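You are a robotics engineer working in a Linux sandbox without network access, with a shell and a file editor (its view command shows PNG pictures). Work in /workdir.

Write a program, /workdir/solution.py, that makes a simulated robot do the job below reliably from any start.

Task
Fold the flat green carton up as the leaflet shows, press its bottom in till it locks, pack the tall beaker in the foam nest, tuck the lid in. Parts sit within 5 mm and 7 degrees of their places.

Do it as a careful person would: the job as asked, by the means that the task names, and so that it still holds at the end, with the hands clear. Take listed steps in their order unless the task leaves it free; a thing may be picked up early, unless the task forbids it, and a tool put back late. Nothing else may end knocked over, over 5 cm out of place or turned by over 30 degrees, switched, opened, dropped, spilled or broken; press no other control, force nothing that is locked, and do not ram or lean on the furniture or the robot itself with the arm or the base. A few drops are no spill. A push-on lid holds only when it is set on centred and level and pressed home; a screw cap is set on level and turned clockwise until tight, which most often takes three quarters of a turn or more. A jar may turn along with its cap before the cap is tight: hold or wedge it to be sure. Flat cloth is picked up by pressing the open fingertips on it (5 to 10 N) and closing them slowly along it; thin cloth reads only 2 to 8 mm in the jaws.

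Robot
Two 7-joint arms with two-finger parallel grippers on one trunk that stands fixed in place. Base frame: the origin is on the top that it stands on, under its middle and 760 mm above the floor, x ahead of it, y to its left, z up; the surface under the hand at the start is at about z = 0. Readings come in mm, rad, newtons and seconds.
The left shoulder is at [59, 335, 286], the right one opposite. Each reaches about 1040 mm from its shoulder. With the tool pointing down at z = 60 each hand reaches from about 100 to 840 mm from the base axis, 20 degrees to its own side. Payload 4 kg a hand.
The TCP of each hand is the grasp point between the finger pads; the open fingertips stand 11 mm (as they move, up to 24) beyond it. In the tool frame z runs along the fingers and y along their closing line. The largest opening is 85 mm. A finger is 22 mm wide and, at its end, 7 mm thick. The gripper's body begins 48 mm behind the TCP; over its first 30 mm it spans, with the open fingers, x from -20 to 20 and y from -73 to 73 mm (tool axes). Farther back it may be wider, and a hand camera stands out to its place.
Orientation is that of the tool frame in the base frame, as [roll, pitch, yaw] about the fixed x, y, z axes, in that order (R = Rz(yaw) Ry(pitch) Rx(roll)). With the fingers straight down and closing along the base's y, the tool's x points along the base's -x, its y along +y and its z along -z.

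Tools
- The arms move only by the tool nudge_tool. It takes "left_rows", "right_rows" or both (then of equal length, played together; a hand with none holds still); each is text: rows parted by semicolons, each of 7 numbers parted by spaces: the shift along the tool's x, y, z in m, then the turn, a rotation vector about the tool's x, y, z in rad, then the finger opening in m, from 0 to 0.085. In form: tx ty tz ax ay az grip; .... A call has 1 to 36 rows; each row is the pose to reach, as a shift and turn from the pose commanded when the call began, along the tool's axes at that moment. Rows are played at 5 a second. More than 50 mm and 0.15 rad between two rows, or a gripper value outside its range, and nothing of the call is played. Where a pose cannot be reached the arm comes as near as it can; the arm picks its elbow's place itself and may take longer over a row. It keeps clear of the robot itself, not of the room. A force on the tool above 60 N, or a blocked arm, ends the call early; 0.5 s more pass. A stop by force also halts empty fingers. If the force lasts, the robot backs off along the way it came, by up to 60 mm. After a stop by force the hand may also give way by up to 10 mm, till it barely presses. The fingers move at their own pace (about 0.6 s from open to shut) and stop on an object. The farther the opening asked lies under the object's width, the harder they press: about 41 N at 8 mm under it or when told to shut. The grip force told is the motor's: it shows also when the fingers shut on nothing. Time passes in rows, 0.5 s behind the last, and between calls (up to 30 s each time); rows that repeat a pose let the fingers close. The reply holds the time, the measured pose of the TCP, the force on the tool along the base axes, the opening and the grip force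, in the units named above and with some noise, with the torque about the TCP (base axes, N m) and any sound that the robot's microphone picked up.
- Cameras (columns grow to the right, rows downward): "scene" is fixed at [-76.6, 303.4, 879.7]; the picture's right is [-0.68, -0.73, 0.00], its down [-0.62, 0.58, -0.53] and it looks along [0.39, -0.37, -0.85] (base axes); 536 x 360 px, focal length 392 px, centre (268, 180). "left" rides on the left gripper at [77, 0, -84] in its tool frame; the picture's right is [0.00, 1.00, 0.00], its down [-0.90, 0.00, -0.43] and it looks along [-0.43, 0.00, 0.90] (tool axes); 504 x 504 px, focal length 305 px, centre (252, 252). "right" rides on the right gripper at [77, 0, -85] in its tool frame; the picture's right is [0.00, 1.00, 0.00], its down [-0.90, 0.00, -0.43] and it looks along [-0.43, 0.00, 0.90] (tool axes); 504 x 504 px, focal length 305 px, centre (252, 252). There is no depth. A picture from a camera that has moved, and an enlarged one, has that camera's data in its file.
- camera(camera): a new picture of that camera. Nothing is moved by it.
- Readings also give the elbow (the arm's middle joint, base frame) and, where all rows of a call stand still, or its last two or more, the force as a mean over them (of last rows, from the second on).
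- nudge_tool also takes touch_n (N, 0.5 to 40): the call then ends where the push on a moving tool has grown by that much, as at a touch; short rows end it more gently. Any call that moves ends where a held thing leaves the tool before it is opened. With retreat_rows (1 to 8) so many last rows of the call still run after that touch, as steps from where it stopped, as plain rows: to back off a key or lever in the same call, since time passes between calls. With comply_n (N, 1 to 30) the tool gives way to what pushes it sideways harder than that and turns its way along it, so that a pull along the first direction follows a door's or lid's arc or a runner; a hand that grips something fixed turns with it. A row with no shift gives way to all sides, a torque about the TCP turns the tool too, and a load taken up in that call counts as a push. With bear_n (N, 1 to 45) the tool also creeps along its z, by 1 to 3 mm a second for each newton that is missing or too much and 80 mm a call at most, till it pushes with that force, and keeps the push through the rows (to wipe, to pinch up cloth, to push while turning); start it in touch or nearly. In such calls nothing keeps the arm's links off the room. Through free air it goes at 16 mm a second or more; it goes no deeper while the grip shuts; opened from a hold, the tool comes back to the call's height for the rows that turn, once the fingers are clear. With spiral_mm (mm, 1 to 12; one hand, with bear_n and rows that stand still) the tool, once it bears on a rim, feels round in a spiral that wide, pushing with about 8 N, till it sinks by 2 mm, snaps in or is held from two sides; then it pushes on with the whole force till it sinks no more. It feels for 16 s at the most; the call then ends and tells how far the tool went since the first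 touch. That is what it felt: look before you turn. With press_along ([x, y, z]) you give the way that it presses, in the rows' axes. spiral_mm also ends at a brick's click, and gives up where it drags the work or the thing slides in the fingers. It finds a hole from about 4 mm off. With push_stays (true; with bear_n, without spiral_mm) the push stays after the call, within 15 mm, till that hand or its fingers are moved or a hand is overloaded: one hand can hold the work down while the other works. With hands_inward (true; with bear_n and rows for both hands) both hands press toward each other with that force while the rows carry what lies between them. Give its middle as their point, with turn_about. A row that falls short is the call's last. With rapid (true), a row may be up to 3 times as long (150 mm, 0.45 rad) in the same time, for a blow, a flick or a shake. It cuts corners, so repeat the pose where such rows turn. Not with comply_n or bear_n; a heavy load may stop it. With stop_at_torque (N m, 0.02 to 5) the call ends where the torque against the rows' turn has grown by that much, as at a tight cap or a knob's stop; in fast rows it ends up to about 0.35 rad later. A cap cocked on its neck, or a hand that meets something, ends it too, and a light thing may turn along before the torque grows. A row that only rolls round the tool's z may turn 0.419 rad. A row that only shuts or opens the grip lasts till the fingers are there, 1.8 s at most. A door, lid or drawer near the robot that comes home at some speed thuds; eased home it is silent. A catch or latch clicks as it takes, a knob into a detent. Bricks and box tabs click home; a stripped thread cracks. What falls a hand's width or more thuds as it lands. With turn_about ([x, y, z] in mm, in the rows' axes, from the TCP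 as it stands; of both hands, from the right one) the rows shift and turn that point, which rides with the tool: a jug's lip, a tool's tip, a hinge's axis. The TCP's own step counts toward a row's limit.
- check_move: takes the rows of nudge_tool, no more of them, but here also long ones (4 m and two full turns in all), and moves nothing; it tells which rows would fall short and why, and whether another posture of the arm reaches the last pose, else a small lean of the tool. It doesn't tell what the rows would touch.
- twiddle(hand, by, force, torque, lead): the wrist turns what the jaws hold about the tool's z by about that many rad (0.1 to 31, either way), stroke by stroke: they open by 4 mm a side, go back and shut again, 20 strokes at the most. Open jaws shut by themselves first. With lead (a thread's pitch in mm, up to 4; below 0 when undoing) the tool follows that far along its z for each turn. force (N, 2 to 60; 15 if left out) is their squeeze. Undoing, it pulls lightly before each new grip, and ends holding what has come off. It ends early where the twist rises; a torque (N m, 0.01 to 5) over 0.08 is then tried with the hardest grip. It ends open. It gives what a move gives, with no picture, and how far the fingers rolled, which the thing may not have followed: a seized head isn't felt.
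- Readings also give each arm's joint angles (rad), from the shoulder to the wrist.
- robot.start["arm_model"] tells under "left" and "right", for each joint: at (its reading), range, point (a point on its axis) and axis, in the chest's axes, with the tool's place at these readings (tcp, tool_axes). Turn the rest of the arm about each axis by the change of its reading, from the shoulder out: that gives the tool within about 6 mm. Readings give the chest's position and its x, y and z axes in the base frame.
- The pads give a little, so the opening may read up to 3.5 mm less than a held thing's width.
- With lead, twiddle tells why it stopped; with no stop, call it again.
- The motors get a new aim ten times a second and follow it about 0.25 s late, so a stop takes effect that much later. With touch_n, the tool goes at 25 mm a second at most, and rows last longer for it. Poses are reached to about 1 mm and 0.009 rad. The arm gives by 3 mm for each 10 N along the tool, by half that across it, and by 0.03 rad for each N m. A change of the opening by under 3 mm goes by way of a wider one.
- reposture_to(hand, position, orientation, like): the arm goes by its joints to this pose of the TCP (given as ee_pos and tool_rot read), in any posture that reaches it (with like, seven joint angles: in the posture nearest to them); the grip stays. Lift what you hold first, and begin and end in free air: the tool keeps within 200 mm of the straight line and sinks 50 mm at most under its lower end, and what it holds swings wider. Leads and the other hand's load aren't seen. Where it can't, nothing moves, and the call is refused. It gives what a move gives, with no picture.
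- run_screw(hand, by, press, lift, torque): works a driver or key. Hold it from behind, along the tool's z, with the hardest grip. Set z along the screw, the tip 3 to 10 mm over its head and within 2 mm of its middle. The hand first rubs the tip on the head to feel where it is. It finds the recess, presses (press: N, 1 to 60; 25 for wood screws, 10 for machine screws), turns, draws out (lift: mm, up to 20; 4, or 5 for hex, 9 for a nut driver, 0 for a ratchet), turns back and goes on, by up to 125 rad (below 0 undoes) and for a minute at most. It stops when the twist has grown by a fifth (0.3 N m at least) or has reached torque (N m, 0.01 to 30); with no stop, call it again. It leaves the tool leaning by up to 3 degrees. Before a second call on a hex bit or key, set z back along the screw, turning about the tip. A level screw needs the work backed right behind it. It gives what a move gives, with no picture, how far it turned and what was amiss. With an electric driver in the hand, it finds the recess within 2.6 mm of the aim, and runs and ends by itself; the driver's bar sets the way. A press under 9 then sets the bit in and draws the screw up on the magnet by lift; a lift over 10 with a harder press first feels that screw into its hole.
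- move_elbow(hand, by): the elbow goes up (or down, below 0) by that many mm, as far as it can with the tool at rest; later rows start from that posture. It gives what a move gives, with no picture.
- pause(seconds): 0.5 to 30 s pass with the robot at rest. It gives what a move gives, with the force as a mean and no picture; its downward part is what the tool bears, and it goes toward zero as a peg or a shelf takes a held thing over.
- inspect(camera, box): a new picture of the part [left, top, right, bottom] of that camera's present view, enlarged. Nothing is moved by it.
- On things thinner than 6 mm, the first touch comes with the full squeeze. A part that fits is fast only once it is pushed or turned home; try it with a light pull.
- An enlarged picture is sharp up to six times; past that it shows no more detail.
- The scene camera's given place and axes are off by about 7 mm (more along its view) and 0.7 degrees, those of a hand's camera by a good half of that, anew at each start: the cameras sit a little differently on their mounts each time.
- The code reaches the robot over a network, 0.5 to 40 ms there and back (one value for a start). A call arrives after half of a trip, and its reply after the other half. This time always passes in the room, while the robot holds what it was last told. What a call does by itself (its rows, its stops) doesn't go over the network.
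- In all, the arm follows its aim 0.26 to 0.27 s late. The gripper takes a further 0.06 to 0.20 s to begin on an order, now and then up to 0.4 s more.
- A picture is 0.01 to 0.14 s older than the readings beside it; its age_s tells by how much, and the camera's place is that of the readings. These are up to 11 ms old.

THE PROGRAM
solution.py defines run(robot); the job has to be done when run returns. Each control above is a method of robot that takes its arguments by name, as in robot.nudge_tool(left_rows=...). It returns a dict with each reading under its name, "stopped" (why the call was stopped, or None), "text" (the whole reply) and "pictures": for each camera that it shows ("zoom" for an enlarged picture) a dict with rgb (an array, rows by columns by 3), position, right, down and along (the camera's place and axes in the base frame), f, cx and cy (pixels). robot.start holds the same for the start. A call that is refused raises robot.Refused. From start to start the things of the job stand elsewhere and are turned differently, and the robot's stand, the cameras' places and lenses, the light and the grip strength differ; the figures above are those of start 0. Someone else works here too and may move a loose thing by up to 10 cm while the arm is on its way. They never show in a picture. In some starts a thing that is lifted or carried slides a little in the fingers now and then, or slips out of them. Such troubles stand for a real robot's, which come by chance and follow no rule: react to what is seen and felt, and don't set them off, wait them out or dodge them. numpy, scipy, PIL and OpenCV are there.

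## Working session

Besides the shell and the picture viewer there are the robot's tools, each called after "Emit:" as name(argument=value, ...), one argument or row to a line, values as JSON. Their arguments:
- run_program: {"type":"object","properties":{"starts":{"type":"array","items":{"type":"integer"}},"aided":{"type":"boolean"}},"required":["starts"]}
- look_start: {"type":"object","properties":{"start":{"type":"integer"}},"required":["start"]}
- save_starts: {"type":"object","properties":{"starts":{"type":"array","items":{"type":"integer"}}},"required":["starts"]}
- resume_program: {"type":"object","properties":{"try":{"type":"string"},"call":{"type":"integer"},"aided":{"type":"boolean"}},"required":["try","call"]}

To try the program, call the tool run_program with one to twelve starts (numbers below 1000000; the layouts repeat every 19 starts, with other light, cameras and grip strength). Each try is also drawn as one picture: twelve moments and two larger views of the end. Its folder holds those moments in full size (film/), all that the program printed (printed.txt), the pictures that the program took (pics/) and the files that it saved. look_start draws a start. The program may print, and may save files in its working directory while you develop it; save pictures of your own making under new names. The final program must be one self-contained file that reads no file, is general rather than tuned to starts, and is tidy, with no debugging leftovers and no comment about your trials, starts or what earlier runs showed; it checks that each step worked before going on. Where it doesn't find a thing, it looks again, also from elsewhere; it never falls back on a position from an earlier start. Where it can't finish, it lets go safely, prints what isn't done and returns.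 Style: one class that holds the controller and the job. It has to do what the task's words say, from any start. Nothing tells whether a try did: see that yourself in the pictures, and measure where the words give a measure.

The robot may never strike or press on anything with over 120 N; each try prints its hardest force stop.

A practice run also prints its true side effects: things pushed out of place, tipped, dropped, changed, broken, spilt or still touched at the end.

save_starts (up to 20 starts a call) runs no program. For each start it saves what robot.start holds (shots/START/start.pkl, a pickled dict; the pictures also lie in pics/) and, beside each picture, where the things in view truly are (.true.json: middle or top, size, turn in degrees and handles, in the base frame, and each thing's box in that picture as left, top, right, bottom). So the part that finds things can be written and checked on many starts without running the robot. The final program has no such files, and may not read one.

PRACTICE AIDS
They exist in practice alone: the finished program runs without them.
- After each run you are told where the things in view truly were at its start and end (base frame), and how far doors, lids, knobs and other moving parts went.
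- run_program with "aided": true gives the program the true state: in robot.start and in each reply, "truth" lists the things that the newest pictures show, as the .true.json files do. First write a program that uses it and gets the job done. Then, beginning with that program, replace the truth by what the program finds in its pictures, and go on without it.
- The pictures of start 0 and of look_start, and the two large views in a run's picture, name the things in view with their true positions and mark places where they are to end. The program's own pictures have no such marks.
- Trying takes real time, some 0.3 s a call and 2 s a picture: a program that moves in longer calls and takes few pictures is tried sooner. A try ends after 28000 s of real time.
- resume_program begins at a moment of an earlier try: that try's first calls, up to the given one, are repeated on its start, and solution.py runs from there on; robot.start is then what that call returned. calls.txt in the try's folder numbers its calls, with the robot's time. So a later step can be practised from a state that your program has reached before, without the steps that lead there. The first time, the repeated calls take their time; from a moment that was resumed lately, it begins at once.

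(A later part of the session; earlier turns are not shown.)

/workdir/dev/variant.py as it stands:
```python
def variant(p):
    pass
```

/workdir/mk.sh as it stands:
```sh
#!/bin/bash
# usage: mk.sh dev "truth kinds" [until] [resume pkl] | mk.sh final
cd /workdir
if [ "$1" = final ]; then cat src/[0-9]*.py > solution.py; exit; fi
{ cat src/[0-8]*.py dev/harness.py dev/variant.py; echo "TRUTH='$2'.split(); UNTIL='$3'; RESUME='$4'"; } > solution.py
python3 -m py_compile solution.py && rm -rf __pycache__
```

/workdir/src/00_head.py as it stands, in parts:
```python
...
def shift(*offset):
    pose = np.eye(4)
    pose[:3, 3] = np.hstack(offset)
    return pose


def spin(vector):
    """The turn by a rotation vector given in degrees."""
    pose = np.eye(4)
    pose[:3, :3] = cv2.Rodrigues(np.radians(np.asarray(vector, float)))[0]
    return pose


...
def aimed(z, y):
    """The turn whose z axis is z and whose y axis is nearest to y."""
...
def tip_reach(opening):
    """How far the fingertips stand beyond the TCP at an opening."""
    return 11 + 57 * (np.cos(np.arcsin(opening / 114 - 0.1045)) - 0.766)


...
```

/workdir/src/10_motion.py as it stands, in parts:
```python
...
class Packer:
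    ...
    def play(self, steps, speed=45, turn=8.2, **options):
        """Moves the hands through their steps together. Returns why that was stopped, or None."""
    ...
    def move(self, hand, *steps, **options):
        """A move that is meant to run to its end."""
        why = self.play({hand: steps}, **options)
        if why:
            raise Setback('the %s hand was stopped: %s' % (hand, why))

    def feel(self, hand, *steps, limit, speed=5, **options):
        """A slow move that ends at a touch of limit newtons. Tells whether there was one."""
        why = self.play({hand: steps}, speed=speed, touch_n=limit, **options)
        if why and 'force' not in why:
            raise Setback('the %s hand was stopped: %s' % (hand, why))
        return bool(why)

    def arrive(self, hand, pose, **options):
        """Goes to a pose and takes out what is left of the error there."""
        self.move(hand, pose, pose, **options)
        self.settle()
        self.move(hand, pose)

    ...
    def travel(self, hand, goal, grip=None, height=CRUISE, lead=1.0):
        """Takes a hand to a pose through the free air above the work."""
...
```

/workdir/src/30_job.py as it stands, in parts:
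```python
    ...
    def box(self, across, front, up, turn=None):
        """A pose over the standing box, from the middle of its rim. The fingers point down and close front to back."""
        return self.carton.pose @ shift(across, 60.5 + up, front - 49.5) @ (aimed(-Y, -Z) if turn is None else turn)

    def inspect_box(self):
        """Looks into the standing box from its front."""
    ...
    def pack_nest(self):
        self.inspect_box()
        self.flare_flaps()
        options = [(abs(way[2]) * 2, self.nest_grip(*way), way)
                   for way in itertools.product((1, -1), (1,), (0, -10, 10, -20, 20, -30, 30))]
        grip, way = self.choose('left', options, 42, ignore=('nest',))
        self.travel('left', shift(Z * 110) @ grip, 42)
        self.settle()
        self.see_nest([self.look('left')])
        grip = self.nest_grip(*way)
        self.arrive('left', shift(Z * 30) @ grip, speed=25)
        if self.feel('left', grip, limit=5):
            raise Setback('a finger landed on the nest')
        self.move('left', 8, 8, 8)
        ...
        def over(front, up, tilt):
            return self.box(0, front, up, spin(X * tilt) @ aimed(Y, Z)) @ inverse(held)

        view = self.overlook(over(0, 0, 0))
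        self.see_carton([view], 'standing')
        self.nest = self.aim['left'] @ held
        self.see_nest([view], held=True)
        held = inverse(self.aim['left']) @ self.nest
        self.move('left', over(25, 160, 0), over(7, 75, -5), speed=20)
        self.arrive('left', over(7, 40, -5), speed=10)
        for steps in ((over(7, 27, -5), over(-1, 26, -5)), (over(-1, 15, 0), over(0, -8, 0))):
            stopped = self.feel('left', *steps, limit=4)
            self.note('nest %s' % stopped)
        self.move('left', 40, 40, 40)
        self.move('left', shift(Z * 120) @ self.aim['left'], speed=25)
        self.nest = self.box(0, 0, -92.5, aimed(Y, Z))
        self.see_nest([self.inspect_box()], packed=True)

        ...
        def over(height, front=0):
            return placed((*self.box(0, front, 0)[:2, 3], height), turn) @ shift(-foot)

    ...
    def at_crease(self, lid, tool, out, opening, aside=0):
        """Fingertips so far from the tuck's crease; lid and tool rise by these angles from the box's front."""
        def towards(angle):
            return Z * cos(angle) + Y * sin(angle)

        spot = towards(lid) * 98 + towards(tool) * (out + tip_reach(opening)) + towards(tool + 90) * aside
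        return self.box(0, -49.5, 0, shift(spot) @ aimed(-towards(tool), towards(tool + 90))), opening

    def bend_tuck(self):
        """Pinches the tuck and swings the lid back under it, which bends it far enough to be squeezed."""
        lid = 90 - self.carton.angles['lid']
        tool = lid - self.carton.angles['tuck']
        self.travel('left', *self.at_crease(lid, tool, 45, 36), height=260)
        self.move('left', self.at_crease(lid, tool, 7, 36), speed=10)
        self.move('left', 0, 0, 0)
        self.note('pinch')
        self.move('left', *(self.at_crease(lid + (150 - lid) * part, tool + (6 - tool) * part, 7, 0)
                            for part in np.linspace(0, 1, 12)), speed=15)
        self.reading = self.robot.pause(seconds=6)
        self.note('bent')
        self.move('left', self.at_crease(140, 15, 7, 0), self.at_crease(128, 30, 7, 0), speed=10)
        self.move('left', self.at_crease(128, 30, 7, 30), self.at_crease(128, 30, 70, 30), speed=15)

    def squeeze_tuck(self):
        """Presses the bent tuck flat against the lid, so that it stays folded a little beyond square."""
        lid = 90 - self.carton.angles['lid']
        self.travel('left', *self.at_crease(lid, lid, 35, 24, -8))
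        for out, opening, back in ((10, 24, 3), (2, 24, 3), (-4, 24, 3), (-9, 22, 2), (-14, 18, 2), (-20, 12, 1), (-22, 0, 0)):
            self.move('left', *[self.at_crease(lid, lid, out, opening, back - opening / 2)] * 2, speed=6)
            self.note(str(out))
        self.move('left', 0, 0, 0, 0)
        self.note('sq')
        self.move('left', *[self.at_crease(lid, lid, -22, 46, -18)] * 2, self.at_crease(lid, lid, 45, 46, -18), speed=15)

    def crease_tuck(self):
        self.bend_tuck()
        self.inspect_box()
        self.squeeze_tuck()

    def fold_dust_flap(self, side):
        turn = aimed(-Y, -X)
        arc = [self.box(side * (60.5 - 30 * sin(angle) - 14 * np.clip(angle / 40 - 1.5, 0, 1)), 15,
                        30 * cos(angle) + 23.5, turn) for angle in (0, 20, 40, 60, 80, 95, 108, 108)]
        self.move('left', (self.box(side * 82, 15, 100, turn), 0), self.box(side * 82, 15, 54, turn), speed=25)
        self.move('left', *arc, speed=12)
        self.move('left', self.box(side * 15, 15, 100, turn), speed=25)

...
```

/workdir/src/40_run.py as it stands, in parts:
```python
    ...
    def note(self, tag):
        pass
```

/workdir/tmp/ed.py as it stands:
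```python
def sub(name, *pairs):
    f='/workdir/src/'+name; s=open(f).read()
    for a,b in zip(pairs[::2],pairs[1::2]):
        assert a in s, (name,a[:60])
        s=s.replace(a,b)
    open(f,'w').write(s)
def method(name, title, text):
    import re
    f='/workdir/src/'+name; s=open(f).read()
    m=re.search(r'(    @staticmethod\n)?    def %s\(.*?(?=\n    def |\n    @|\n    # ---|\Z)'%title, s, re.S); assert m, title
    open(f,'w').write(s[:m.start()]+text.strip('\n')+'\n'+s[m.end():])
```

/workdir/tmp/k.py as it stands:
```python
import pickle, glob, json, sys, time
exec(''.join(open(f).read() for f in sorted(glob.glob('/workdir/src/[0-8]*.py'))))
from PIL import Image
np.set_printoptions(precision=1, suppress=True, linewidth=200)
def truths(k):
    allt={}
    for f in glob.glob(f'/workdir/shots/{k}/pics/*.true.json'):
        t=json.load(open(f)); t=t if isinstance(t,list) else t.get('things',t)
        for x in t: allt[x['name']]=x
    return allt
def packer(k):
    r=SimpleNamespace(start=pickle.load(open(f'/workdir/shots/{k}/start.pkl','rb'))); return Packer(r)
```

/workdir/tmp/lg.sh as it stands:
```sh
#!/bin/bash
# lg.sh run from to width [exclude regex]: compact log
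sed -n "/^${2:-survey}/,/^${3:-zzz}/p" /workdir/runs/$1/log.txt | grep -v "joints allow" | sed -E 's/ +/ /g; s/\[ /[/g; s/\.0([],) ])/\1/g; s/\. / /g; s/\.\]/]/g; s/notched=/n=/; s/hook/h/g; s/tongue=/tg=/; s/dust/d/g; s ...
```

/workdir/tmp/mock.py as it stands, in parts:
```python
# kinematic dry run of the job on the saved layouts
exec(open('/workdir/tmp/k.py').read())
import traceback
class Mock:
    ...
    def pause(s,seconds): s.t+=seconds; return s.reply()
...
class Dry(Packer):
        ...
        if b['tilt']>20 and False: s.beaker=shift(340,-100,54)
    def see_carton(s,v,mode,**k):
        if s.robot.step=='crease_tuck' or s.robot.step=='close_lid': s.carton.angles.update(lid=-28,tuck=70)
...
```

```bash
cd /workdir; sed -i "s/^    def see_carton(s,v,mode,\*\*k):/&\n        if s.robot.step=='fold_bottom': s.carton.angles.update(tongue=95)/" tmp/mock.py; python3 tmp/mock.py 0 1 5 14 2>&1 | tail -12 | cut -c1-250
```

```text
0 292 161 26 0,0,1,-15 | pick_carton:llimit -0.01 [367.  27. 251.] q7
1 301 167 27 45,-30,1,-22 | 0,0,1,-22
5 298 165 27 195,-30,1,-8 | 0,0,1,-8
14 297 162 26 0,0,1,0
```

Emit:
run_program(
  starts=[1,5,14],
  aided=true,
)

```text
start 1: the program ran to its end; ended at 283 s after 168 calls; force stops 1, the hardest at 64 N; side effects: beaker carton tuck is still touched; beaker is still touched; beaker nest does not stay where it was left; picture: runs/036_start1/film.png
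truly, at the start (base frame, mm): green beaker carton middle [335.0, 315.0, 0.0], turned -149.0 degrees; foam nest middle [159.0, 25.0, 32.0], turned -32.0 degrees; tall beaker middle [333.0, -46.0, 54.0], turned 85.0 degrees; tuck flap middle [572.0, 29.0, 270.0], turned to 78.0 degrees (shut 90.0, open 0.0); tuck flap middle [568.0, 501.0, 141.0], turned to 87.0 degrees (shut 90.0, open 0.0); front wall middle [568.0, 29.0, 178.0], turned to 90.0 degrees (shut 0.0, open 90.0); tuck flap middle [562.0, 35.0, 111.0], turned to 58.0 degrees (shut 90.0, open 0.0); second dust flap middle [614.0, 534.0, 121.0], turned to 82.0 degrees (shut 90.0, open 0.0); lid middle [618.0, 499.0, 135.0], turned to 72.0 degrees (shut 90.0, open -15.0); first dust flap middle [615.0, -6.0, 242.0], turned to 80.0 degrees (shut 90.0, open 0.0); front wall middle [566.0, 146.0, 178.0], turned to 89.9 degrees (shut 0.0, open 90.0); lid middle [622.0, 28.0, 259.0], turned to 67.0 degrees (shut 90.0, open -15.0); side wall middle [617.0, -26.0, 179.0], turned to 90.0 degrees (shut 0.0, open 90.0); notched bottom flap middle [598.0, 29.0, 123.0], turned to 89.8 degrees (shut 90.0, open 0.0); first dust flap middle [611.0, 465.0, 121.0], turned to 82.0 degrees (shut 90.0, open 0.0); white foam pad middle [727.0, 583.0, 336.0], turned -90.0 degrees
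truly, at the end (base frame, mm): green beaker carton middle [383.0, 136.0, 60.0], turned 177.0 degrees; foam nest middle [386.0, 191.0, 51.0], turned -2.0 degrees; tall beaker middle [388.0, 207.0, 142.0], turned 31.0 degrees; green beaker carton tuck flap middle [381.0, 90.0, 206.0], turned to 95.2 degrees (shut 90.0, open 0.0); green beaker carton lid middle [382.0, 109.0, 161.0], turned to -33.9 degrees (shut 90.0, open 0.0); green beaker carton first dust flap middle [325.0, 192.0, 138.0], turned to -15.6 degrees (shut 90.0, open 0.0); green beaker carton second dust flap middle [445.0, 186.0, 138.0], turned to -15.7 degrees (shut 90.0, open 0.0); green beaker carton side wall middle [331.0, 188.0, 59.0], turned to 89.9 degrees (shut 90.0, open 4.0); green beaker carton other side wall middle [440.0, 183.0, 59.0], turned to 89.9 degrees (shut 90.0, open 4.0); front wall middle [566.0, 146.0, 178.0], turned to 89.9 degrees (shut 0.0, open 90.0); tuck flap middle [570.0, 146.0, 267.0], turned to 87.0 degrees (shut 90.0, open 0.0); green beaker carton front wall middle [388.0, 235.0, 58.0], turned to 89.9 degrees (shut 90.0, open 4.0); front wall middle [568.0, 29.0, 178.0], turned to 90.0 degrees (shut 0.0, open 90.0); tuck flap middle [562.0, 152.0, 111.0], turned to 58.0 degrees (shut 90.0, open 0.0); tuck flap middle [572.0, 29.0, 270.0], turned to 78.0 degrees (shut 90.0, open 0.0); tuck flap middle [562.0, 35.0, 111.0], turned to 58.0 degrees (shut 90.0, open 0.0)
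truly, parts that move: tuck flap turns from 90 (shut) to 0 (open) degrees: 78 at the start, 78 to 78 on the way, 78 at the end; tuck flap turns from 90 (shut) to 0 (open) degrees: 87 at the start, 87 to 87 on the way, 87 at the end; front wall turns from 0 (shut) to 90 (open) degrees: 90 at the start, 90 to 90 on the way, 90 at the end; tuck flap turns from 90 (shut) to 0 (open) degrees: 58 at the start, 58 to 58 on the way, 58 at the end; second dust flap turns from 90 (shut) to 0 (open) degrees: 82 at the start, 80 to 88.5 on the way, 80 at the end; lid turns from 90 (shut) to -15 (open) degrees: 72 at the start, 72 to 72 on the way, 72 at the end; first dust flap turns from 90 (shut) to 0 (open) degrees: 80 at the start, 80 to 80 on the way, 80 at the end; front wall turns from 0 (shut) to 90 (open) degrees: 89.9 at the start, 89.9 to 89.9 on the way, 89.9 at the end
crease_tuck Setback('the left hand was stopped: stopped in row 12 (left hand): the force on the tool passed its limit at 64 N (the readings are from after the stop); the commanded pose is now the measured one')

start 5: the program ran to its end; ended at 371 s after 207 calls; force stops 0; side effects: none; picture: runs/036_start5/film.png
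truly, at the start (base frame, mm): green beaker carton middle [228.0, 299.0, 0.0], turned -160.0 degrees; foam nest middle [166.0, -10.0, 31.0], turned 175.0 degrees; tall beaker middle [323.0, 46.0, 54.0], turned -111.0 degrees; tuck flap middle [572.0, 79.0, 270.0], turned to 78.0 degrees (shut 90.0, open 0.0); tuck flap middle [569.0, 551.0, 141.0], turned to 87.0 degrees (shut 90.0, open 0.0); front wall middle [568.0, 79.0, 178.0], turned to 90.0 degrees (shut 0.0, open 90.0); first dust flap middle [615.0, 44.0, 242.0], turned to 80.0 degrees (shut 90.0, open 0.0); lid middle [622.0, 78.0, 259.0], turned to 67.0 degrees (shut 90.0, open -15.0); tuck flap middle [570.0, 196.0, 267.0], turned to 87.0 degrees (shut 90.0, open 0.0); second dust flap middle [616.0, 113.0, 242.0], turned to 80.0 degrees (shut 90.0, open 0.0); lid middle [618.0, 549.0, 135.0], turned to 72.0 degrees (shut 90.0, open -15.0); second dust flap middle [614.0, 584.0, 121.0], turned to 82.0 degrees (shut 90.0, open 0.0); tuck flap middle [570.0, 435.0, 133.0], turned to 86.0 degrees (shut 90.0, open 0.0); first dust flap middle [611.0, 515.0, 121.0], turned to 82.0 degrees (shut 90.0, open 0.0); first dust flap middle [613.0, 161.0, 242.0], turned to 80.0 degrees (shut 90.0, open 0.0); tuck flap middle [562.0, 85.0, 111.0], turned to 58.0 degrees (shut 90.0, open 0.0)
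truly, at the end (base frame, mm): green beaker carton middle [381.0, 175.0, 60.0], turned 175.0 degrees; foam nest middle [383.0, 222.0, 27.0], turned 175.0 degrees; tall beaker middle [383.0, 223.0, 61.0], turned -69.0 degrees; green beaker carton tuck flap middle [389.0, 255.0, 184.0], turned to 64.4 degrees (shut 90.0, open 0.0); green beaker carton lid middle [385.0, 210.0, 154.0], turned to 46.6 degrees (shut 90.0, open 0.0); tuck flap middle [557.0, 313.0, 235.0], turned to 63.0 degrees (shut 90.0, open 0.0); tuck flap middle [570.0, 196.0, 267.0], turned to 87.0 degrees (shut 90.0, open 0.0); green beaker carton first dust flap middle [348.0, 231.0, 129.0], turned to 58.3 degrees (shut 90.0, open 0.0); green beaker carton second dust flap middle [422.0, 224.0, 129.0], turned to 60.2 degrees (shut 90.0, open 0.0); front wall middle [561.0, 313.0, 178.0], turned to 89.9 degrees (shut 0.0, open 90.0); front wall middle [566.0, 196.0, 178.0], turned to 89.9 degrees (shut 0.0, open 90.0); lid middle [610.0, 313.0, 242.0], turned to 87.2 degrees (shut 90.0, open -15.0); lid middle [619.0, 196.0, 258.0], turned to 68.5 degrees (shut 90.0, open -15.0); first dust flap middle [613.0, 161.0, 242.0], turned to 80.0 degrees (shut 90.0, open 0.0); tuck flap middle [572.0, 79.0, 270.0], turned to 78.0 degrees (shut 90.0, open 0.0); side wall middle [610.0, 258.0, 179.0], turned to 89.9 degrees (shut 0.0, open 90.0)
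truly, parts that move: tuck flap turns from 90 (shut) to 0 (open) degrees: 78 at the start, 78 to 78 on the way, 78 at the end; tuck flap turns from 90 (shut) to 0 (open) degrees: 87 at the start, 87 to 87 on the way, 87 at the end; front wall turns from 0 (shut) to 90 (open) degrees: 90 at the start, 89.9 to 90 on the way, 89.9 at the end; first dust flap turns from 90 (shut) to 0 (open) degrees: 80 at the start, 80 to 80 on the way, 80 at the end; lid turns from 90 (shut) to -15 (open) degrees: 67 at the start, 67 to 67 on the way, 67 at the end; tuck flap turns from 90 (shut) to 0 (open) degrees: 87 at the start, 87 to 87 on the way, 87 at the end; second dust flap turns from 90 (shut) to 0 (open) degrees: 80 at the start, 80 to 80 on the way, 80 at the end; lid turns from 90 (shut) to -15 (open) degrees: 72 at the start, 72 to 72 on the way, 72 at the end

start 14: the program ran to its end; ended at 344 s after 190 calls; force stops 0; side effects: none; picture: runs/036_start14/film.png
truly, at the start (base frame, mm): green beaker carton middle [250.0, 344.0, 0.0], turned 36.0 degrees; foam nest middle [159.0, 147.0, 32.0], turned 5.0 degrees; tall beaker middle [351.0, 91.0, 54.0], turned -157.0 degrees; tuck flap middle [557.0, 413.0, 235.0], turned to 63.0 degrees (shut 90.0, open 0.0); tuck flap middle [570.0, 535.0, 133.0], turned to 86.0 degrees (shut 90.0, open 0.0); second dust flap middle [608.0, 447.0, 239.0], turned to 88.5 degrees (shut 90.0, open 0.0); tuck flap middle [569.0, 651.0, 141.0], turned to 87.0 degrees (shut 90.0, open 0.0); front wall middle [561.0, 413.0, 178.0], turned to 89.9 degrees (shut 0.0, open 90.0); other side wall middle [612.0, 467.0, 180.0], turned to 89.9 degrees (shut 0.0, open 90.0); lid middle [611.0, 413.0, 242.0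], turned to 87.2 degrees (shut 90.0, open -15.0); tuck flap middle [572.0, 179.0, 270.0], turned to 78.0 degrees (shut 90.0, open 0.0); lid middle [620.0, 533.0, 131.0], turned to 76.5 degrees (shut 90.0, open -15.0); first dust flap middle [611.0, 615.0, 121.0], turned to 82.0 degrees (shut 90.0, open 0.0); lid middle [618.0, 649.0, 135.0], turned to 72.0 degrees (shut 90.0, open -15.0); tuck flap middle [563.0, 417.0, 111.0], turned to 58.0 degrees (shut 90.0, open 0.0); front wall middle [569.0, 535.0, 58.0], turned to 90.0 degrees (shut 0.0, open 90.0)
truly, at the end (base frame, mm): green beaker carton middle [334.0, 241.0, 60.0], turned 177.0 degrees; foam nest middle [334.0, 291.0, 27.0], turned 177.0 degrees; tall beaker middle [333.0, 290.0, 61.0], turned -175.0 degrees; green beaker carton tuck flap middle [338.0, 321.0, 183.0], turned to 68.9 degrees (shut 90.0, open 0.0); green beaker carton lid middle [335.0, 277.0, 154.0], turned to 46.4 degrees (shut 90.0, open 0.0); green beaker carton first dust flap middle [298.0, 296.0, 129.0], turned to 58.1 degrees (shut 90.0, open 0.0); green beaker carton second dust flap middle [372.0, 292.0, 129.0], turned to 60.0 degrees (shut 90.0, open 0.0); tuck flap middle [570.0, 296.0, 267.0], turned to 87.0 degrees (shut 90.0, open 0.0); tuck flap middle [557.0, 413.0, 235.0], turned to 63.0 degrees (shut 90.0, open 0.0); green beaker carton front wall middle [337.0, 341.0, 58.0], turned to 89.0 degrees (shut 90.0, open 4.0); front wall middle [566.0, 296.0, 178.0], turned to 89.9 degrees (shut 0.0, open 90.0); green beaker carton side wall middle [281.0, 293.0, 59.0], turned to 89.0 degrees (shut 90.0, open 4.0); green beaker carton other side wall middle [390.0, 288.0, 59.0], turned to 89.0 degrees (shut 90.0, open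 4.0); front wall middle [561.0, 413.0, 178.0], turned to 89.9 degrees (shut 0.0, open 90.0); tuck flap middle [572.0, 179.0, 270.0], turned to 78.0 degrees (shut 90.0, open 0.0); second dust flap middle [613.0, 331.0, 242.0], turned to 80.0 degrees (shut 90.0, open 0.0)
truly, parts that move: tuck flap turns from 90 (shut) to 0 (open) degrees: 63 at the start, 63 to 63 on the way, 63 at the end; tuck flap turns from 90 (shut) to 0 (open) degrees: 86 at the start, 86 to 86 on the way, 86 at the end; second dust flap turns from 90 (shut) to 0 (open) degrees: 88.5 at the start, 80 to 88.5 on the way, 80 at the end; tuck flap turns from 90 (shut) to 0 (open) degrees: 87 at the start, 87 to 87 on the way, 87 at the end; front wall turns from 0 (shut) to 90 (open) degrees: 89.9 at the start, 89.9 to 89.9 on the way, 89.9 at the end; other side wall turns from 0 (shut) to 90 (open) degrees: 89.9 at the start, 89.9 to 90 on the way, 89.9 at the end; lid turns from 90 (shut) to -15 (open) degrees: 87.2 at the start, 87.2 to 87.2 on the way, 87.2 at the end; tuck flap turns from 90 (shut) to 0 (open) degrees: 78 at the start, 78 to 78 on the way, 78 at the end
```

```bash
cd /workdir; sed -i 's/s\/ \[ \]\/X\/;//; s/| grep -Ev "${5/| sed -E "s\/ F 0 0 ?\/ \/" | grep -Ev "${5/' tmp/lg.sh; tmp/lg.sh 036_start1 pack_nest crease_tuck 130 "see|call"; echo; tmp/lg.sh 036_start5 pack_nest zzz 130 "see|call [0-9]+ [mn]"; echo; for k in 1 5 14; do tmp/lg.sh 036_start$k open_tube stand_box 120 | grep -E "shut|tongue"; done;  tmp/lg.sh 036_start14 crease_tuck zzz 110 | grep -E "sq|shut|lid c|see"
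```

```text
 flare c115 d1=-33 d2=-34 ([384,161,60],179,90) 
 nest False c133 d1=-16 d2=-16 ([383,159,60],179,88) F 0 [-0.3 1.2 -0.5] ('nest',[381,209,147],5)
 nest True c135 d1=-16 d2=-16 ([382,155,60],178,90) ('nest',[382,209,144],1)
 beaker True c158 d1=-16 d2=-16 lid=-4 ([382,154,60],178,90) ('beaker',[385,205,143],2)

pack_nest call 114 t 206.0
 flare c121 d1=-36 d2=-36 ([382,169,61],179,88) 
 nest False c139 d1=-17 d2=-17 ([383,166,60],179,90) F [-0.3 0.5 -1.3] 0 ('nest',[381,215,146],8)
 nest False c140 d1=-17 d2=-17 ([381,166,60],178,90) F 0 [0.2 1 0.2] ('nest',[381,216,112],7)
pack_beaker call 145 t 258.4
 beaker False c162 d1=-17 d2=-17 lid=-6 ([381,165,60],178,90) F [-0.3 -0.5 -1.6] 0 ('beaker',[380,215,68],0)
crease_tuck call 167 t 291.1
 pinch c170 d1=-17 d2=-17 ([381,163,60],176,90) 
 bent c172 d1=-17 d2=-17 lid=-58 tuck=136 ([381,161,60],175,90) F [0.4 0.3 5.7] 0 
 10 c180 d1=-17 d2=-17 lid=-36 tuck=80 ([380,161,60],175,90) 
 2 c181 d1=-17 d2=-17 lid=-36 tuck=80 ([380,161,60],175,90) 
 -4 c182 d1=-17 d2=-17 lid=-36 tuck=80 ([380,161,60],175,90) F [1.1 -0.2 0.6] 0 
 -9 c183 d1=-17 d2=-17 lid=-36 tuck=80 ([380,161,60],175,90) F [0 0.4 -1.5] 0 
 -14 c184 d1=-17 d2=-17 lid=-40 tuck=87 ([381,165,60],175,90) 
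 -20 c185 d1=-17 d2=-17 lid=-45 tuck=93 ([381,173,60],175,90) F [0.3 -1 0.8] 0 
 -22 c186 d1=-17 d2=-17 lid=-48 tuck=97 ([381,174,60],175,90) 
 sq c187 d1=-17 d2=-17 lid=-48 tuck=97 ([381,174,60],175,90) 
close_lid call 188 t 334.0
 lid c202 d1=79 d2=80 lid=71 tuck=80 ([381,175,60],175,90) F [0.1 -0.4 1.1] 0 
 shut False c203 d1=90 d2=90 lid=90 tuck=63 ([381,175,60],175,90) F [-1.9 0.1 3.2] 0 
 end nest beaker c207 d1=58 d2=60 lid=47 tuck=64 ([381,175,60],175,90) ('nest',[383,222,27],2) ('beaker',[383,223,61],2)

 shut c57 d1=-14 lid=-2 n=13 tube=92 ([415,-37,316],174,4) F [-2.4 -0.9 1 ] [2.5 0.9 -0.3] 
 tongue c89 d1=-3 h1=123 h2=123 lid=-2 n=107 tg=117 ([419,-48,316],175,0) F [0.1 1.8 0.1] [0.9 -1.5 0.3] 
 shut c60 d1=-13 lid=-3 n=12 ([412,-40,313],173,4) F [-1.9 -0.2 0.4] [1.9 0.1 0 ] 
 tongue c91 h1=117 h2=117 lid=-3 n=120 tg=112 ([419,-55,315],169,1) F [1.2 0.7 -0.2] [-0.5 -1.3 -0.1] 
 shut c49 d1=-20 lid=-2 n=8 tube=91 ([412,-41,312],174,0) F [-3 -0.5 0.8] [2.9 0.4 0.1] 
 tongue c76 d1=-20 h1=125 h2=125 lid=-2 n=108 tg=118 ([413,-42,313],173,1) F [1.4 1.6 0.3] 0 
 see standing [0 0 -3] 0 c160 d1=-16 d2=-16 lid=-36 tuck=83 ([334,227,60],177,90) 
 sq c170 d1=-16 d2=-16 lid=-48 tuck=101 ([334,241,60],177,90) F [-0.4 -0.9 1.2] 0 
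close_lid call 171 t 306.7
 see standing [1 0 14] 0 c174 d1=-16 d2=-16 lid=-36 tuck=83 ([334,241,60],177,90) 
 see standing 0 0 c183 d1=53 d2=53 lid=-36 tuck=82 ([334,241,60],177,90) 
 lid c185 d1=78 d2=79 lid=70 tuck=82 ([334,241,60],177,90) F 0 [0.6 0.2 1 ] 
 shut False c186 d1=90 d2=90 lid=90 tuck=69 ([334,241,60],177,90) F [0.6 0.3 1.2] 0 
 see standing 0 0 c190 d1=58 d2=60 lid=46 tuck=69 ([334,241,60],177,90) 
```

```bash
cd /workdir
python3 - <<'E'
import sys; sys.path.insert(0,'/workdir/tmp')
from ed import *
method('30_job.py','squeeze_tuck','''
    def squeeze_tuck(self):
        """Brings the lid upright and presses the bent tuck flat against it, so that it stays folded beyond square."""
        def claw(lid, down, lean, opening, gap=1):
            tip = self.at_crease(lid, lid, -down - tip_reach(0), 0, gap)[0]
            return tip @ spin(-lean * X) @ shift(0, -opening / 2, -tip_reach(opening)), opening

        lid = 90 - self.carton.angles['lid']
        self.travel('left', *claw(lid, -35, 0, 42, 10))
        self.move('left', claw(lid, 12, 0, 42, 10), speed=12)
        self.move('left', *(claw(angle, 12, 15 * part, 36) for part in (0.25, 0.5, 0.75, 1)
                            for angle in [lid + (92 - lid) * part]), speed=10)
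        self.note('upright')
        for down, lean, opening in ((13, 15, 27), (15, 15, 22), (18, 12, 17), (21, 8, 12), (23, 3, 6), (23, 0, 0)):
            self.move('left', *[claw(92, down, lean, opening)] * 2, speed=6)
            self.note(str(opening))
        self.reading = self.robot.pause(seconds=2)
        self.note('sq')
        self.move('left', claw(92, 23, 0, 20, 3), claw(98, 23, 0, 50, 3), claw(104, 18, -6, 50, 3),
                  claw(104, -40, -10, 50, 3), speed=12)
        self.note('out')
''')
method('30_job.py','crease_tuck','''
    def crease_tuck(self):
        self.bend_tuck()
        self.inspect_box()
        for side in (1, -1):
            self.fold_dust_flap(side)
        self.inspect_box()
        self.squeeze_tuck()
''')
sub('30_job.py', """        self.inspect_box()
        for side in (1, -1):
            self.fold_dust_flap(side)
        self.inspect_box()
        lid = 90""", """        self.inspect_box()
        lid = 90""",
"""        self.move('left', over(25, 160, 0), over(7, 75, -5), speed=20)
        self.arrive('left', over(7, 40, -5), speed=10)
        for steps in ((over(7, 27, -5), over(-1, 26, -5)), (over(-1, 15, 0), over(0, -8, 0))):
            stopped = self.feel('left', *steps, limit=4)
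            self.note('nest %s' % stopped)
""", """        self.move('left', over(25, 160, 2), over(10, 75, 2), speed=20)
        self.arrive('left', over(10, 45, 2), speed=10)
        self.move('left', over(10, 32, 2), over(-3.5, 31, 2), speed=5)
        self.note('nest')
        stopped = self.feel('left', over(-3.5, 16, 2), over(-2, -8, 0), limit=4)
        self.note('nest %s' % stopped)
""")
E
./mk.sh dev "things carton nest beaker" "" 032_start0/ckpt_crease_tuck.pkl; python3 - <<'E'
exec(open('/workdir/tmp/k.py').read())
p=packer(0); p.carton=SimpleNamespace(pose=shift(385,250,60.5)@aimed(Y,Z),angles={})
tip=p.at_crease(92,92,-13-tip_reach(0),0,1)[0]; print(tip.round(2)); print((tip@spin(-15*X)@shift(0,-13,-20)).round(2))
print((p.box(0,0,0,spin(X*2)@aimed(Y,Z))).round(2))
E
```

```text
[[  1.    0.    0.  385. ]
 [  0.   -1.    0.  147. ]
 [  0.   -0.   -1.  205.9]
 [  0.    0.    0.    1. ]]
[[  1.    0.    0.  385. ]
 [  0.   -1.   -0.2 164.2]
 [  0.    0.2  -1.  222.5]
 [  0.    0.    0.    1. ]]
[[  1.    0.    0.  385. ]
 [  0.    1.    0.  200.5]
 [  0.   -0.    1.  121. ]
 [  0.    0.    0.    1. ]]
```

```bash
cd /workdir; sed -i 's/return tip @ spin(-lean \* X)/return tip @ spin(lean * X)/' src/30_job.py; ./mk.sh dev "things carton nest beaker" "" 032_start0/ckpt_crease_tuck.pkl
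```

```text
(no output)
```

Emit:
resume_program(
  try="032_start0",
  call=145,
  aided=true,
)

```text
start 0: the program ran to its end; ended at 323 s after 41 calls; force stops 0; side effects: none; picture: runs/037_start0/film.png
truly, at the start (base frame, mm): green beaker carton middle [248.0, 69.0, 0.0], turned 44.0 degrees; foam nest middle [198.0, -94.0, 32.0], turned -68.0 degrees; tall beaker middle [344.0, -71.0, 54.0], turned -138.0 degrees; tuck flap middle [557.0, 163.0, 235.0], turned to 63.0 degrees (shut 90.0, open 0.0); front wall middle [561.0, 163.0, 178.0], turned to 89.9 degrees (shut 0.0, open 90.0); lid middle [610.0, 163.0, 242.0], turned to 87.2 degrees (shut 90.0, open -15.0); other side wall middle [611.0, 217.0, 180.0], turned to 89.9 degrees (shut 0.0, open 90.0); tuck flap middle [563.0, 167.0, 111.0], turned to 58.0 degrees (shut 90.0, open 0.0); notched bottom flap middle [591.0, 163.0, 122.0], turned to 89.9 degrees (shut 90.0, open 0.0); tuck flap middle [570.0, 285.0, 133.0], turned to 86.0 degrees (shut 90.0, open 0.0); second dust flap middle [613.0, 81.0, 242.0], turned to 80.0 degrees (shut 90.0, open 0.0); other side wall middle [616.0, 101.0, 179.0], turned to 89.9 degrees (shut 0.0, open 90.0); first dust flap middle [614.0, -106.0, 242.0], turned to 80.0 degrees (shut 90.0, open 0.0); tuck flap middle [572.0, -71.0, 270.0], turned to 78.0 degrees (shut 90.0, open 0.0); tuck flap middle [570.0, 46.0, 267.0], turned to 87.0 degrees (shut 90.0, open 0.0); lid middle [617.0, 167.0, 120.0], turned to 90.1 degrees (shut 90.0, open -15.0)
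truly, at the end (base frame, mm): foam nest middle [393.0, 235.0, 28.0], turned -1.0 degrees; tall beaker middle [393.0, 236.0, 62.0], turned -165.0 degrees; green beaker carton tuck flap middle [393.0, 263.0, 183.0], turned to 70.0 degrees (shut 90.0, open 0.0); green beaker carton lid middle [392.0, 219.0, 154.0], turned to 46.1 degrees (shut 90.0, open 0.0); green beaker carton first dust flap middle [354.0, 237.0, 129.0], turned to 57.8 degrees (shut 90.0, open 0.0); green beaker carton second dust flap middle [428.0, 235.0, 129.0], turned to 59.7 degrees (shut 90.0, open 0.0); tuck flap middle [557.0, 163.0, 235.0], turned to 63.0 degrees (shut 90.0, open 0.0); second dust flap middle [608.0, 197.0, 239.0], turned to 88.5 degrees (shut 90.0, open 0.0); front wall middle [561.0, 163.0, 178.0], turned to 89.9 degrees (shut 0.0, open 90.0); lid middle [610.0, 163.0, 242.0], turned to 87.2 degrees (shut 90.0, open -15.0); tuck flap middle [570.0, 285.0, 133.0], turned to 86.0 degrees (shut 90.0, open 0.0); green beaker carton front wall middle [391.0, 283.0, 58.0], turned to 89.0 degrees (shut 90.0, open 4.0); other side wall middle [611.0, 217.0, 180.0], turned to 89.9 degrees (shut 0.0, open 90.0); green beaker carton side wall middle [336.0, 234.0, 59.0], turned to 89.0 degrees (shut 90.0, open 4.0); green beaker carton other side wall middle [446.0, 232.0, 59.0], turned to 89.0 degrees (shut 90.0, open 4.0); tuck flap middle [568.0, 401.0, 141.0], turned to 87.0 degrees (shut 90.0, open 0.0)
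truly, parts that move: tuck flap turns from 90 (shut) to 0 (open) degrees: 63 at the start, 63 to 63 on the way, 63 at the end; front wall turns from 0 (shut) to 90 (open) degrees: 89.9 at the start, 89.9 to 89.9 on the way, 89.9 at the end; lid turns from 90 (shut) to -15 (open) degrees: 87.2 at the start, 87.2 to 87.2 on the way, 87.2 at the end; other side wall turns from 0 (shut) to 90 (open) degrees: 89.9 at the start, 89.9 to 89.9 on the way, 89.9 at the end; tuck flap turns from 90 (shut) to 0 (open) degrees: 58 at the start, 58 to 58 on the way, 58 at the end; notched bottom flap turns from 90 (shut) to 0 (open) degrees: 89.9 at the start, 89.9 to 89.9 on the way, 89.9 at the end; tuck flap turns from 90 (shut) to 0 (open) degrees: 86 at the start, 86 to 86 on the way, 86 at the end; second dust flap turns from 90 (shut) to 0 (open) degrees: 80 at the start, 80 to 89.9 on the way, 88.5 at the end
```

```bash
cd /workdir; tmp/lg.sh 037_start0 crease_tuck zzz 120 | sed -E 's/d1=-?[0-9]+ d2=-?[0-9]+ //'
```

```text
crease_tuck call 145 t 241.9
 pinch c148 d1=-22 ([392,164,60],179,90) 
 bent c150 d1=-22 lid=-58 tuck=140 ([393,163,60],179,90) F [0.3 0.5 7 ] 0 
 see standing [2 0 -1] 0 c155 d1=-22 lid=-36 tuck=82 ([390,163,60],179,90) 
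 see standing 0 0 c164 lid=-36 tuck=82 ([390,163,60],179,90) 
 upright c168 lid=-2 tuck=82 ([390,163,60],179,90) F 0 [-0.2 0 -1.1] 
 27 c169 lid=-2 tuck=82 ([390,163,60],179,90) F [0 -1.3 0.3] 0 
 22 c170 lid=-3 tuck=82 ([390,163,60],179,90) F 0 [-0.4 0.8 -1 ] 
 17 c171 lid=-17 tuck=100 ([390,182,61],179,90) F 0 [1 0 0.5] 
 12 c172 lid=-18 tuck=106 ([391,182,60],179,90) F [-1 -1.7 4.6] 0 
 6 c173 lid=-20 tuck=114 ([391,183,60],179,90) F [-1.2 -1.3 5.1] [-0.6 1 -0.5] 
 0 c174 lid=-20 tuck=117 ([391,183,60],179,90) F [0.5 -2.2 4.4] 0 
 sq c175 lid=-20 tuck=117 ([391,183,60],179,90) F [-0.2 -1.9 4.2] 0 
 out c176 lid=-15 tuck=82 ([391,184,60],179,90) 
close_lid call 176 t 301.9
 see standing [-0 0 21] 0 c179 lid=-15 tuck=82 ([391,184,60],179,90) 
 lid c181 lid=72 tuck=82 ([391,184,60],179,90) F [-0.5 1.1 0.9] 0 
 shut False c182 lid=89 tuck=70 ([391,184,60],179,90) F [0 -0.9 1.3] [0.1 -1 0.3] 
 see standing 0 0 c186 lid=46 tuck=70 ([391,184,60],179,90) 
 end nest beaker c186 lid=46 tuck=70 ([391,184,60],179,90) ('nest',[393,235,28],2) ('beaker',[393,236,62],2)
```

```bash
cd /workdir
python3 - <<'E'
import sys; sys.path.insert(0,'/workdir/tmp')
from ed import *
method('30_job.py','squeeze_tuck','''
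    def squeeze_tuck(self):
        """Brings the lid upright and rolls the bent tuck flat against it, so that it stays folded beyond square."""
        def claw(lid, down, opening, gap=1):
            return self.at_crease(lid, lid, -down, opening, gap - opening / 2)

        lid = 90 - self.carton.angles['lid']
        self.travel('left', *claw(lid, -35, 42, 10))
        self.move('left', claw(lid, 9, 42, 10), speed=12)
        self.move('left', *(claw(angle, 9, 36) for angle in np.linspace(lid, 89, 5)[1:]), speed=10)
        self.note('upright')
        for down, opening in ((8, 26), (8, 16), (13, 16), (18, 16), (22, 13), (26, 8), (26, 0)):
            self.move('left', *[claw(89, down, opening)] * 2, speed=3)
            self.note('%d/%d/%.1f' % (down, opening, self.opening('left')))
        self.reading = self.robot.pause(seconds=2)
        self.note('sq')
        self.move('left', claw(89, 26, 20, 3), claw(95, 24, 50, 3), claw(102, 18, 50, 5), claw(102, -40, 50, 5), speed=12)
        self.note('out')
''')
sub('30_job.py', "self.at_crease(lid, tool, 7, 36), speed=10", "self.at_crease(lid, tool, 11, 36), speed=10", "tool + (6 - tool) * part, 7, 0)", "tool + (0 - tool) * part, 11, 0)",
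"self.at_crease(140, 15, 7, 0), self.at_crease(128, 30, 7, 0)", "self.at_crease(140, 15, 11, 0), self.at_crease(128, 32, 11, 0)", "self.at_crease(128, 30, 7, 30), self.at_crease(128, 30, 70, 30)", "self.at_crease(128, 32, 11, 30), self.at_crease(128, 32, 70, 30)")
E
./mk.sh dev "things carton nest beaker" "" 032_start0/ckpt_crease_tuck.pkl
```

```text
(no output)
```

Emit:
resume_program(
  try="032_start0",
  call=145,
  aided=true,
)

```text
start 0: the program ran to its end; ended at 299 s after 28 calls; force stops 0; side effects: beaker carton lid is still touched; beaker carton tuck is still touched; picture: runs/038_start0/film.png
truly, at the start (base frame, mm): green beaker carton middle [248.0, 69.0, 0.0], turned 44.0 degrees; foam nest middle [198.0, -94.0, 32.0], turned -68.0 degrees; tall beaker middle [344.0, -71.0, 54.0], turned -138.0 degrees; tuck flap middle [557.0, 163.0, 235.0], turned to 63.0 degrees (shut 90.0, open 0.0); front wall middle [561.0, 163.0, 178.0], turned to 89.9 degrees (shut 0.0, open 90.0); lid middle [610.0, 163.0, 242.0], turned to 87.2 degrees (shut 90.0, open -15.0); other side wall middle [611.0, 217.0, 180.0], turned to 89.9 degrees (shut 0.0, open 90.0); tuck flap middle [563.0, 167.0, 111.0], turned to 58.0 degrees (shut 90.0, open 0.0); notched bottom flap middle [591.0, 163.0, 122.0], turned to 89.9 degrees (shut 90.0, open 0.0); tuck flap middle [570.0, 285.0, 133.0], turned to 86.0 degrees (shut 90.0, open 0.0); second dust flap middle [613.0, 81.0, 242.0], turned to 80.0 degrees (shut 90.0, open 0.0); other side wall middle [616.0, 101.0, 179.0], turned to 89.9 degrees (shut 0.0, open 90.0); first dust flap middle [614.0, -106.0, 242.0], turned to 80.0 degrees (shut 90.0, open 0.0); tuck flap middle [572.0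, -71.0, 270.0], turned to 78.0 degrees (shut 90.0, open 0.0); tuck flap middle [570.0, 46.0, 267.0], turned to 87.0 degrees (shut 90.0, open 0.0); lid middle [617.0, 167.0, 120.0], turned to 90.1 degrees (shut 90.0, open -15.0)
truly, at the end (base frame, mm): green beaker carton middle [390.0, 164.0, 60.0], turned 179.0 degrees; foam nest middle [391.0, 212.0, 27.0], turned -1.0 degrees; tall beaker middle [393.0, 209.0, 61.0], turned -169.0 degrees; green beaker carton tuck flap middle [390.0, 173.0, 213.0], turned to 122.1 degrees (shut 90.0, open 0.0); green beaker carton lid middle [390.0, 165.0, 169.0], turned to 0.6 degrees (shut 90.0, open 0.0); green beaker carton second dust flap middle [428.0, 216.0, 131.0], turned to 52.7 degrees (shut 90.0, open 0.0); green beaker carton first dust flap middle [351.0, 218.0, 131.0], turned to 53.1 degrees (shut 90.0, open 0.0); tuck flap middle [557.0, 163.0, 235.0], turned to 63.0 degrees (shut 90.0, open 0.0); green beaker carton side wall middle [335.0, 214.0, 59.0], turned to 89.0 degrees (shut 90.0, open 4.0); green beaker carton other side wall middle [444.0, 213.0, 59.0], turned to 89.0 degrees (shut 90.0, open 4.0); front wall middle [561.0, 163.0, 178.0], turned to 89.9 degrees (shut 0.0, open 90.0); green beaker carton front wall middle [389.0, 263.0, 58.0], turned to 89.0 degrees (shut 90.0, open 4.0); tuck flap middle [563.0, 167.0, 111.0], turned to 58.0 degrees (shut 90.0, open 0.0); lid middle [610.0, 163.0, 242.0], turned to 87.2 degrees (shut 90.0, open -15.0); front wall middle [566.0, 46.0, 178.0], turned to 89.9 degrees (shut 0.0, open 90.0); tuck flap middle [570.0, 46.0, 267.0], turned to 87.0 degrees (shut 90.0, open 0.0)
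truly, parts that move: tuck flap turns from 90 (shut) to 0 (open) degrees: 63 at the start, 63 to 63 on the way, 63 at the end; front wall turns from 0 (shut) to 90 (open) degrees: 89.9 at the start, 89.9 to 89.9 on the way, 89.9 at the end; lid turns from 90 (shut) to -15 (open) degrees: 87.2 at the start, 87.2 to 87.2 on the way, 87.2 at the end; other side wall turns from 0 (shut) to 90 (open) degrees: 89.9 at the start, 89.9 to 89.9 on the way, 89.9 at the end; tuck flap turns from 90 (shut) to 0 (open) degrees: 58 at the start, 58 to 58 on the way, 58 at the end; notched bottom flap turns from 90 (shut) to 0 (open) degrees: 89.9 at the start, 89.9 to 89.9 on the way, 89.9 at the end; tuck flap turns from 90 (shut) to 0 (open) degrees: 86 at the start, 86 to 86 on the way, 86 at the end; second dust flap turns from 90 (shut) to 0 (open) degrees: 80 at the start, 80 to 89.9 on the way, 80 at the end
crease_tuck Setback('the left hand was stopped: stopped in row 3 (left hand): the held thing left the tool; the commanded pose is now the measured one')
```

```bash
cd /workdir; tmp/lg.sh 038_start0 crease_tuck zzz 120 | sed -E 's/d1=-?[0-9]+ d2=-?[0-9]+ //'
```

```text
crease_tuck call 145 t 241.9
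 pinch c148 d1=-22 ([392,164,60],179,90) 
 bent c150 d1=-22 lid=-58 tuck=146 ([392,163,60],178,90) F [-0.7 0.4 8.4] 0 
 see standing [0 0 -1] [0 -1 -0] c155 d1=-22 lid=-36 tuck=86 ([390,163,60],178,90) 
 see standing [2 -0 1] [-0 1 0] c164 lid=-35 tuck=86 ([390,164,60],179,90) 
 upright c168 tuck=86 ([390,164,60],179,90) F 0 [-0.2 0 -1.1] 
 8/26/26 c169 tuck=86 ([390,164,60],179,90) 
 8/16/19.4 c170 tuck=89 ([390,164,60],179,90) F [-0.7 -1.1 1.2] 0 
 13/16/18.8 c171 tuck=103 ([390,164,60],179,90) F [0.4 -1.1 1.9] 0 
 call 172 nudge_tool ['row 3 (left hand): the held thing left the tool; 
SETBACK the left hand was stopped: row 3 (left hand): the held thing left the tool; 
 fail nest beaker c173 tuck=122 ([390,164,60],179,90) ('nest',[391,212,27],2) ('beaker',[393,209,61],2)
 end nest beaker c173 tuck=122 ([390,164,60],179,90) ('nest',[391,212,27],2) ('beaker',[393,209,61],2)
```

```bash
cd /workdir
python3 - <<'E'
import sys; sys.path.insert(0,'/workdir/tmp')
from ed import *
sub('30_job.py', """((8, 26), (8, 16), (13, 16), (18, 16), (22, 13), (26, 8), (26, 0)):
            self.move('left', *[claw(89, down, opening)] * 2, speed=3)
""", """((8, 16), (20, 16), (23, 11), (26, 0), (26, 0)):
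            self.play({'left': [claw(89, down, opening)] * 3}, speed=3)
""", "self.reading = self.robot.pause(seconds=2)\n        self.note('sq')", "self.note('sq')")
E
./mk.sh dev "things carton nest beaker" "" 032_start0/ckpt_crease_tuck.pkl
```

```text
(no output)
```

Emit:
resume_program(
  try="032_start0",
  call=145,
  aided=true,
)

```text
start 0: the program ran to its end; ended at 324 s after 39 calls; force stops 0; side effects: none; picture: runs/039_start0/film.png
truly, at the start (base frame, mm): green beaker carton middle [248.0, 69.0, 0.0], turned 44.0 degrees; foam nest middle [198.0, -94.0, 32.0], turned -68.0 degrees; tall beaker middle [344.0, -71.0, 54.0], turned -138.0 degrees; tuck flap middle [557.0, 163.0, 235.0], turned to 63.0 degrees (shut 90.0, open 0.0); front wall middle [561.0, 163.0, 178.0], turned to 89.9 degrees (shut 0.0, open 90.0); lid middle [610.0, 163.0, 242.0], turned to 87.2 degrees (shut 90.0, open -15.0); other side wall middle [611.0, 217.0, 180.0], turned to 89.9 degrees (shut 0.0, open 90.0); tuck flap middle [563.0, 167.0, 111.0], turned to 58.0 degrees (shut 90.0, open 0.0); notched bottom flap middle [591.0, 163.0, 122.0], turned to 89.9 degrees (shut 90.0, open 0.0); tuck flap middle [570.0, 285.0, 133.0], turned to 86.0 degrees (shut 90.0, open 0.0); second dust flap middle [613.0, 81.0, 242.0], turned to 80.0 degrees (shut 90.0, open 0.0); other side wall middle [616.0, 101.0, 179.0], turned to 89.9 degrees (shut 0.0, open 90.0); first dust flap middle [614.0, -106.0, 242.0], turned to 80.0 degrees (shut 90.0, open 0.0); tuck flap middle [572.0, -71.0, 270.0], turned to 78.0 degrees (shut 90.0, open 0.0); tuck flap middle [570.0, 46.0, 267.0], turned to 87.0 degrees (shut 90.0, open 0.0); lid middle [617.0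, 167.0, 120.0], turned to 90.1 degrees (shut 90.0, open -15.0)
truly, at the end (base frame, mm): green beaker carton lid middle [392.0, 218.0, 121.0], turned to 88.9 degrees (shut 90.0, open 0.0); tuck flap middle [557.0, 163.0, 235.0], turned to 63.0 degrees (shut 90.0, open 0.0); green beaker carton first dust flap middle [357.0, 222.0, 119.0], turned to 89.1 degrees (shut 90.0, open 0.0); green beaker carton tuck flap middle [393.0, 266.0, 112.0], turned to 96.6 degrees (shut 90.0, open 0.0); front wall middle [561.0, 163.0, 178.0], turned to 89.9 degrees (shut 0.0, open 90.0); lid middle [610.0, 163.0, 242.0], turned to 87.2 degrees (shut 90.0, open -15.0); tuck flap middle [570.0, 285.0, 133.0], turned to 86.0 degrees (shut 90.0, open 0.0); other side wall middle [611.0, 217.0, 180.0], turned to 89.9 degrees (shut 0.0, open 90.0); green beaker carton front wall middle [391.0, 268.0, 58.0], turned to 89.2 degrees (shut 90.0, open 4.0); green beaker carton side wall middle [337.0, 219.0, 59.0], turned to 89.2 degrees (shut 90.0, open 4.0); tuck flap middle [570.0, 46.0, 267.0], turned to 87.0 degrees (shut 90.0, open 0.0); tuck flap middle [563.0, 167.0, 111.0], turned to 58.0 degrees (shut 90.0, open 0.0); second dust flap middle [613.0, 81.0, 242.0], turned to 80.0 degrees (shut 90.0, open 0.0); notched bottom flap middle [591.0, 163.0, 122.0], turned to 89.9 degrees (shut 90.0, open 0.0); lid middle [620.0, 283.0, 131.0], turned to 76.5 degrees (shut 90.0, open -15.0); second dust flap middle [614.0, 201.0, 119.0], turned to 89.9 degrees (shut 90.0, open 0.0)
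truly, parts that move: tuck flap turns from 90 (shut) to 0 (open) degrees: 63 at the start, 63 to 63 on the way, 63 at the end; front wall turns from 0 (shut) to 90 (open) degrees: 89.9 at the start, 89.9 to 89.9 on the way, 89.9 at the end; lid turns from 90 (shut) to -15 (open) degrees: 87.2 at the start, 87.2 to 87.2 on the way, 87.2 at the end; other side wall turns from 0 (shut) to 90 (open) degrees: 89.9 at the start, 89.9 to 89.9 on the way, 89.9 at the end; tuck flap turns from 90 (shut) to 0 (open) degrees: 58 at the start, 58 to 58 on the way, 58 at the end; notched bottom flap turns from 90 (shut) to 0 (open) degrees: 89.9 at the start, 89.9 to 89.9 on the way, 89.9 at the end; tuck flap turns from 90 (shut) to 0 (open) degrees: 86 at the start, 86 to 86 on the way, 86 at the end; second dust flap turns from 90 (shut) to 0 (open) degrees: 80 at the start, 80 to 89.9 on the way, 80 at the end
```

```bash
cd /workdir; tmp/lg.sh 039_start0 crease_tuck zzz 120 | sed -E 's/d1=-?[0-9]+ d2=-?[0-9]+ //' | tail -n +6
```

```text
 upright c168 tuck=86 ([390,163,60],179,90) F 0 [0.8 0 -1.2] 
 8/16/19.3 c169 lid=-8 tuck=98 ([391,173,62],179,91) 
 20/16/15.9 c170 lid=-5 tuck=130 ([391,172,60],179,90) 
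 23/11/10 c171 lid=-4 tuck=154 ([391,171,60],179,90) 
 26/0/3.2 c172 lid=5 tuck=172 ([391,166,60],179,86) F [-0.3 0.1 5.2] 0 
 26/0/3.2 c173 lid=5 tuck=172 ([391,166,60],179,86) F [-0.8 0.2 4.6] 0 
 sq c173 lid=5 tuck=172 ([391,166,60],179,86) F [-0.8 0.2 4.6] 0 
 out c174 lid=-6 tuck=99 ([391,169,60],179,90) 
close_lid call 174 t 302.9
 see standing [-1 0 6] 0 c177 lid=-6 tuck=99 ([391,169,60],179,90) 
 lid c179 lid=70 tuck=98 ([391,169,60],179,90) F 0 [-0.5 -1.4 0.6] 
 shut False c180 lid=89 tuck=97 ([391,169,60],179,90) F [-2 -0.4 3.8] 0 
 see standing 0 0 c184 lid=89 tuck=97 ([391,169,60],179,90) 
 end nest beaker c184 lid=89 tuck=97 ([391,169,60],179,90) ('nest',[393,216,27],1) ('beaker',[395,214,61],1)
```

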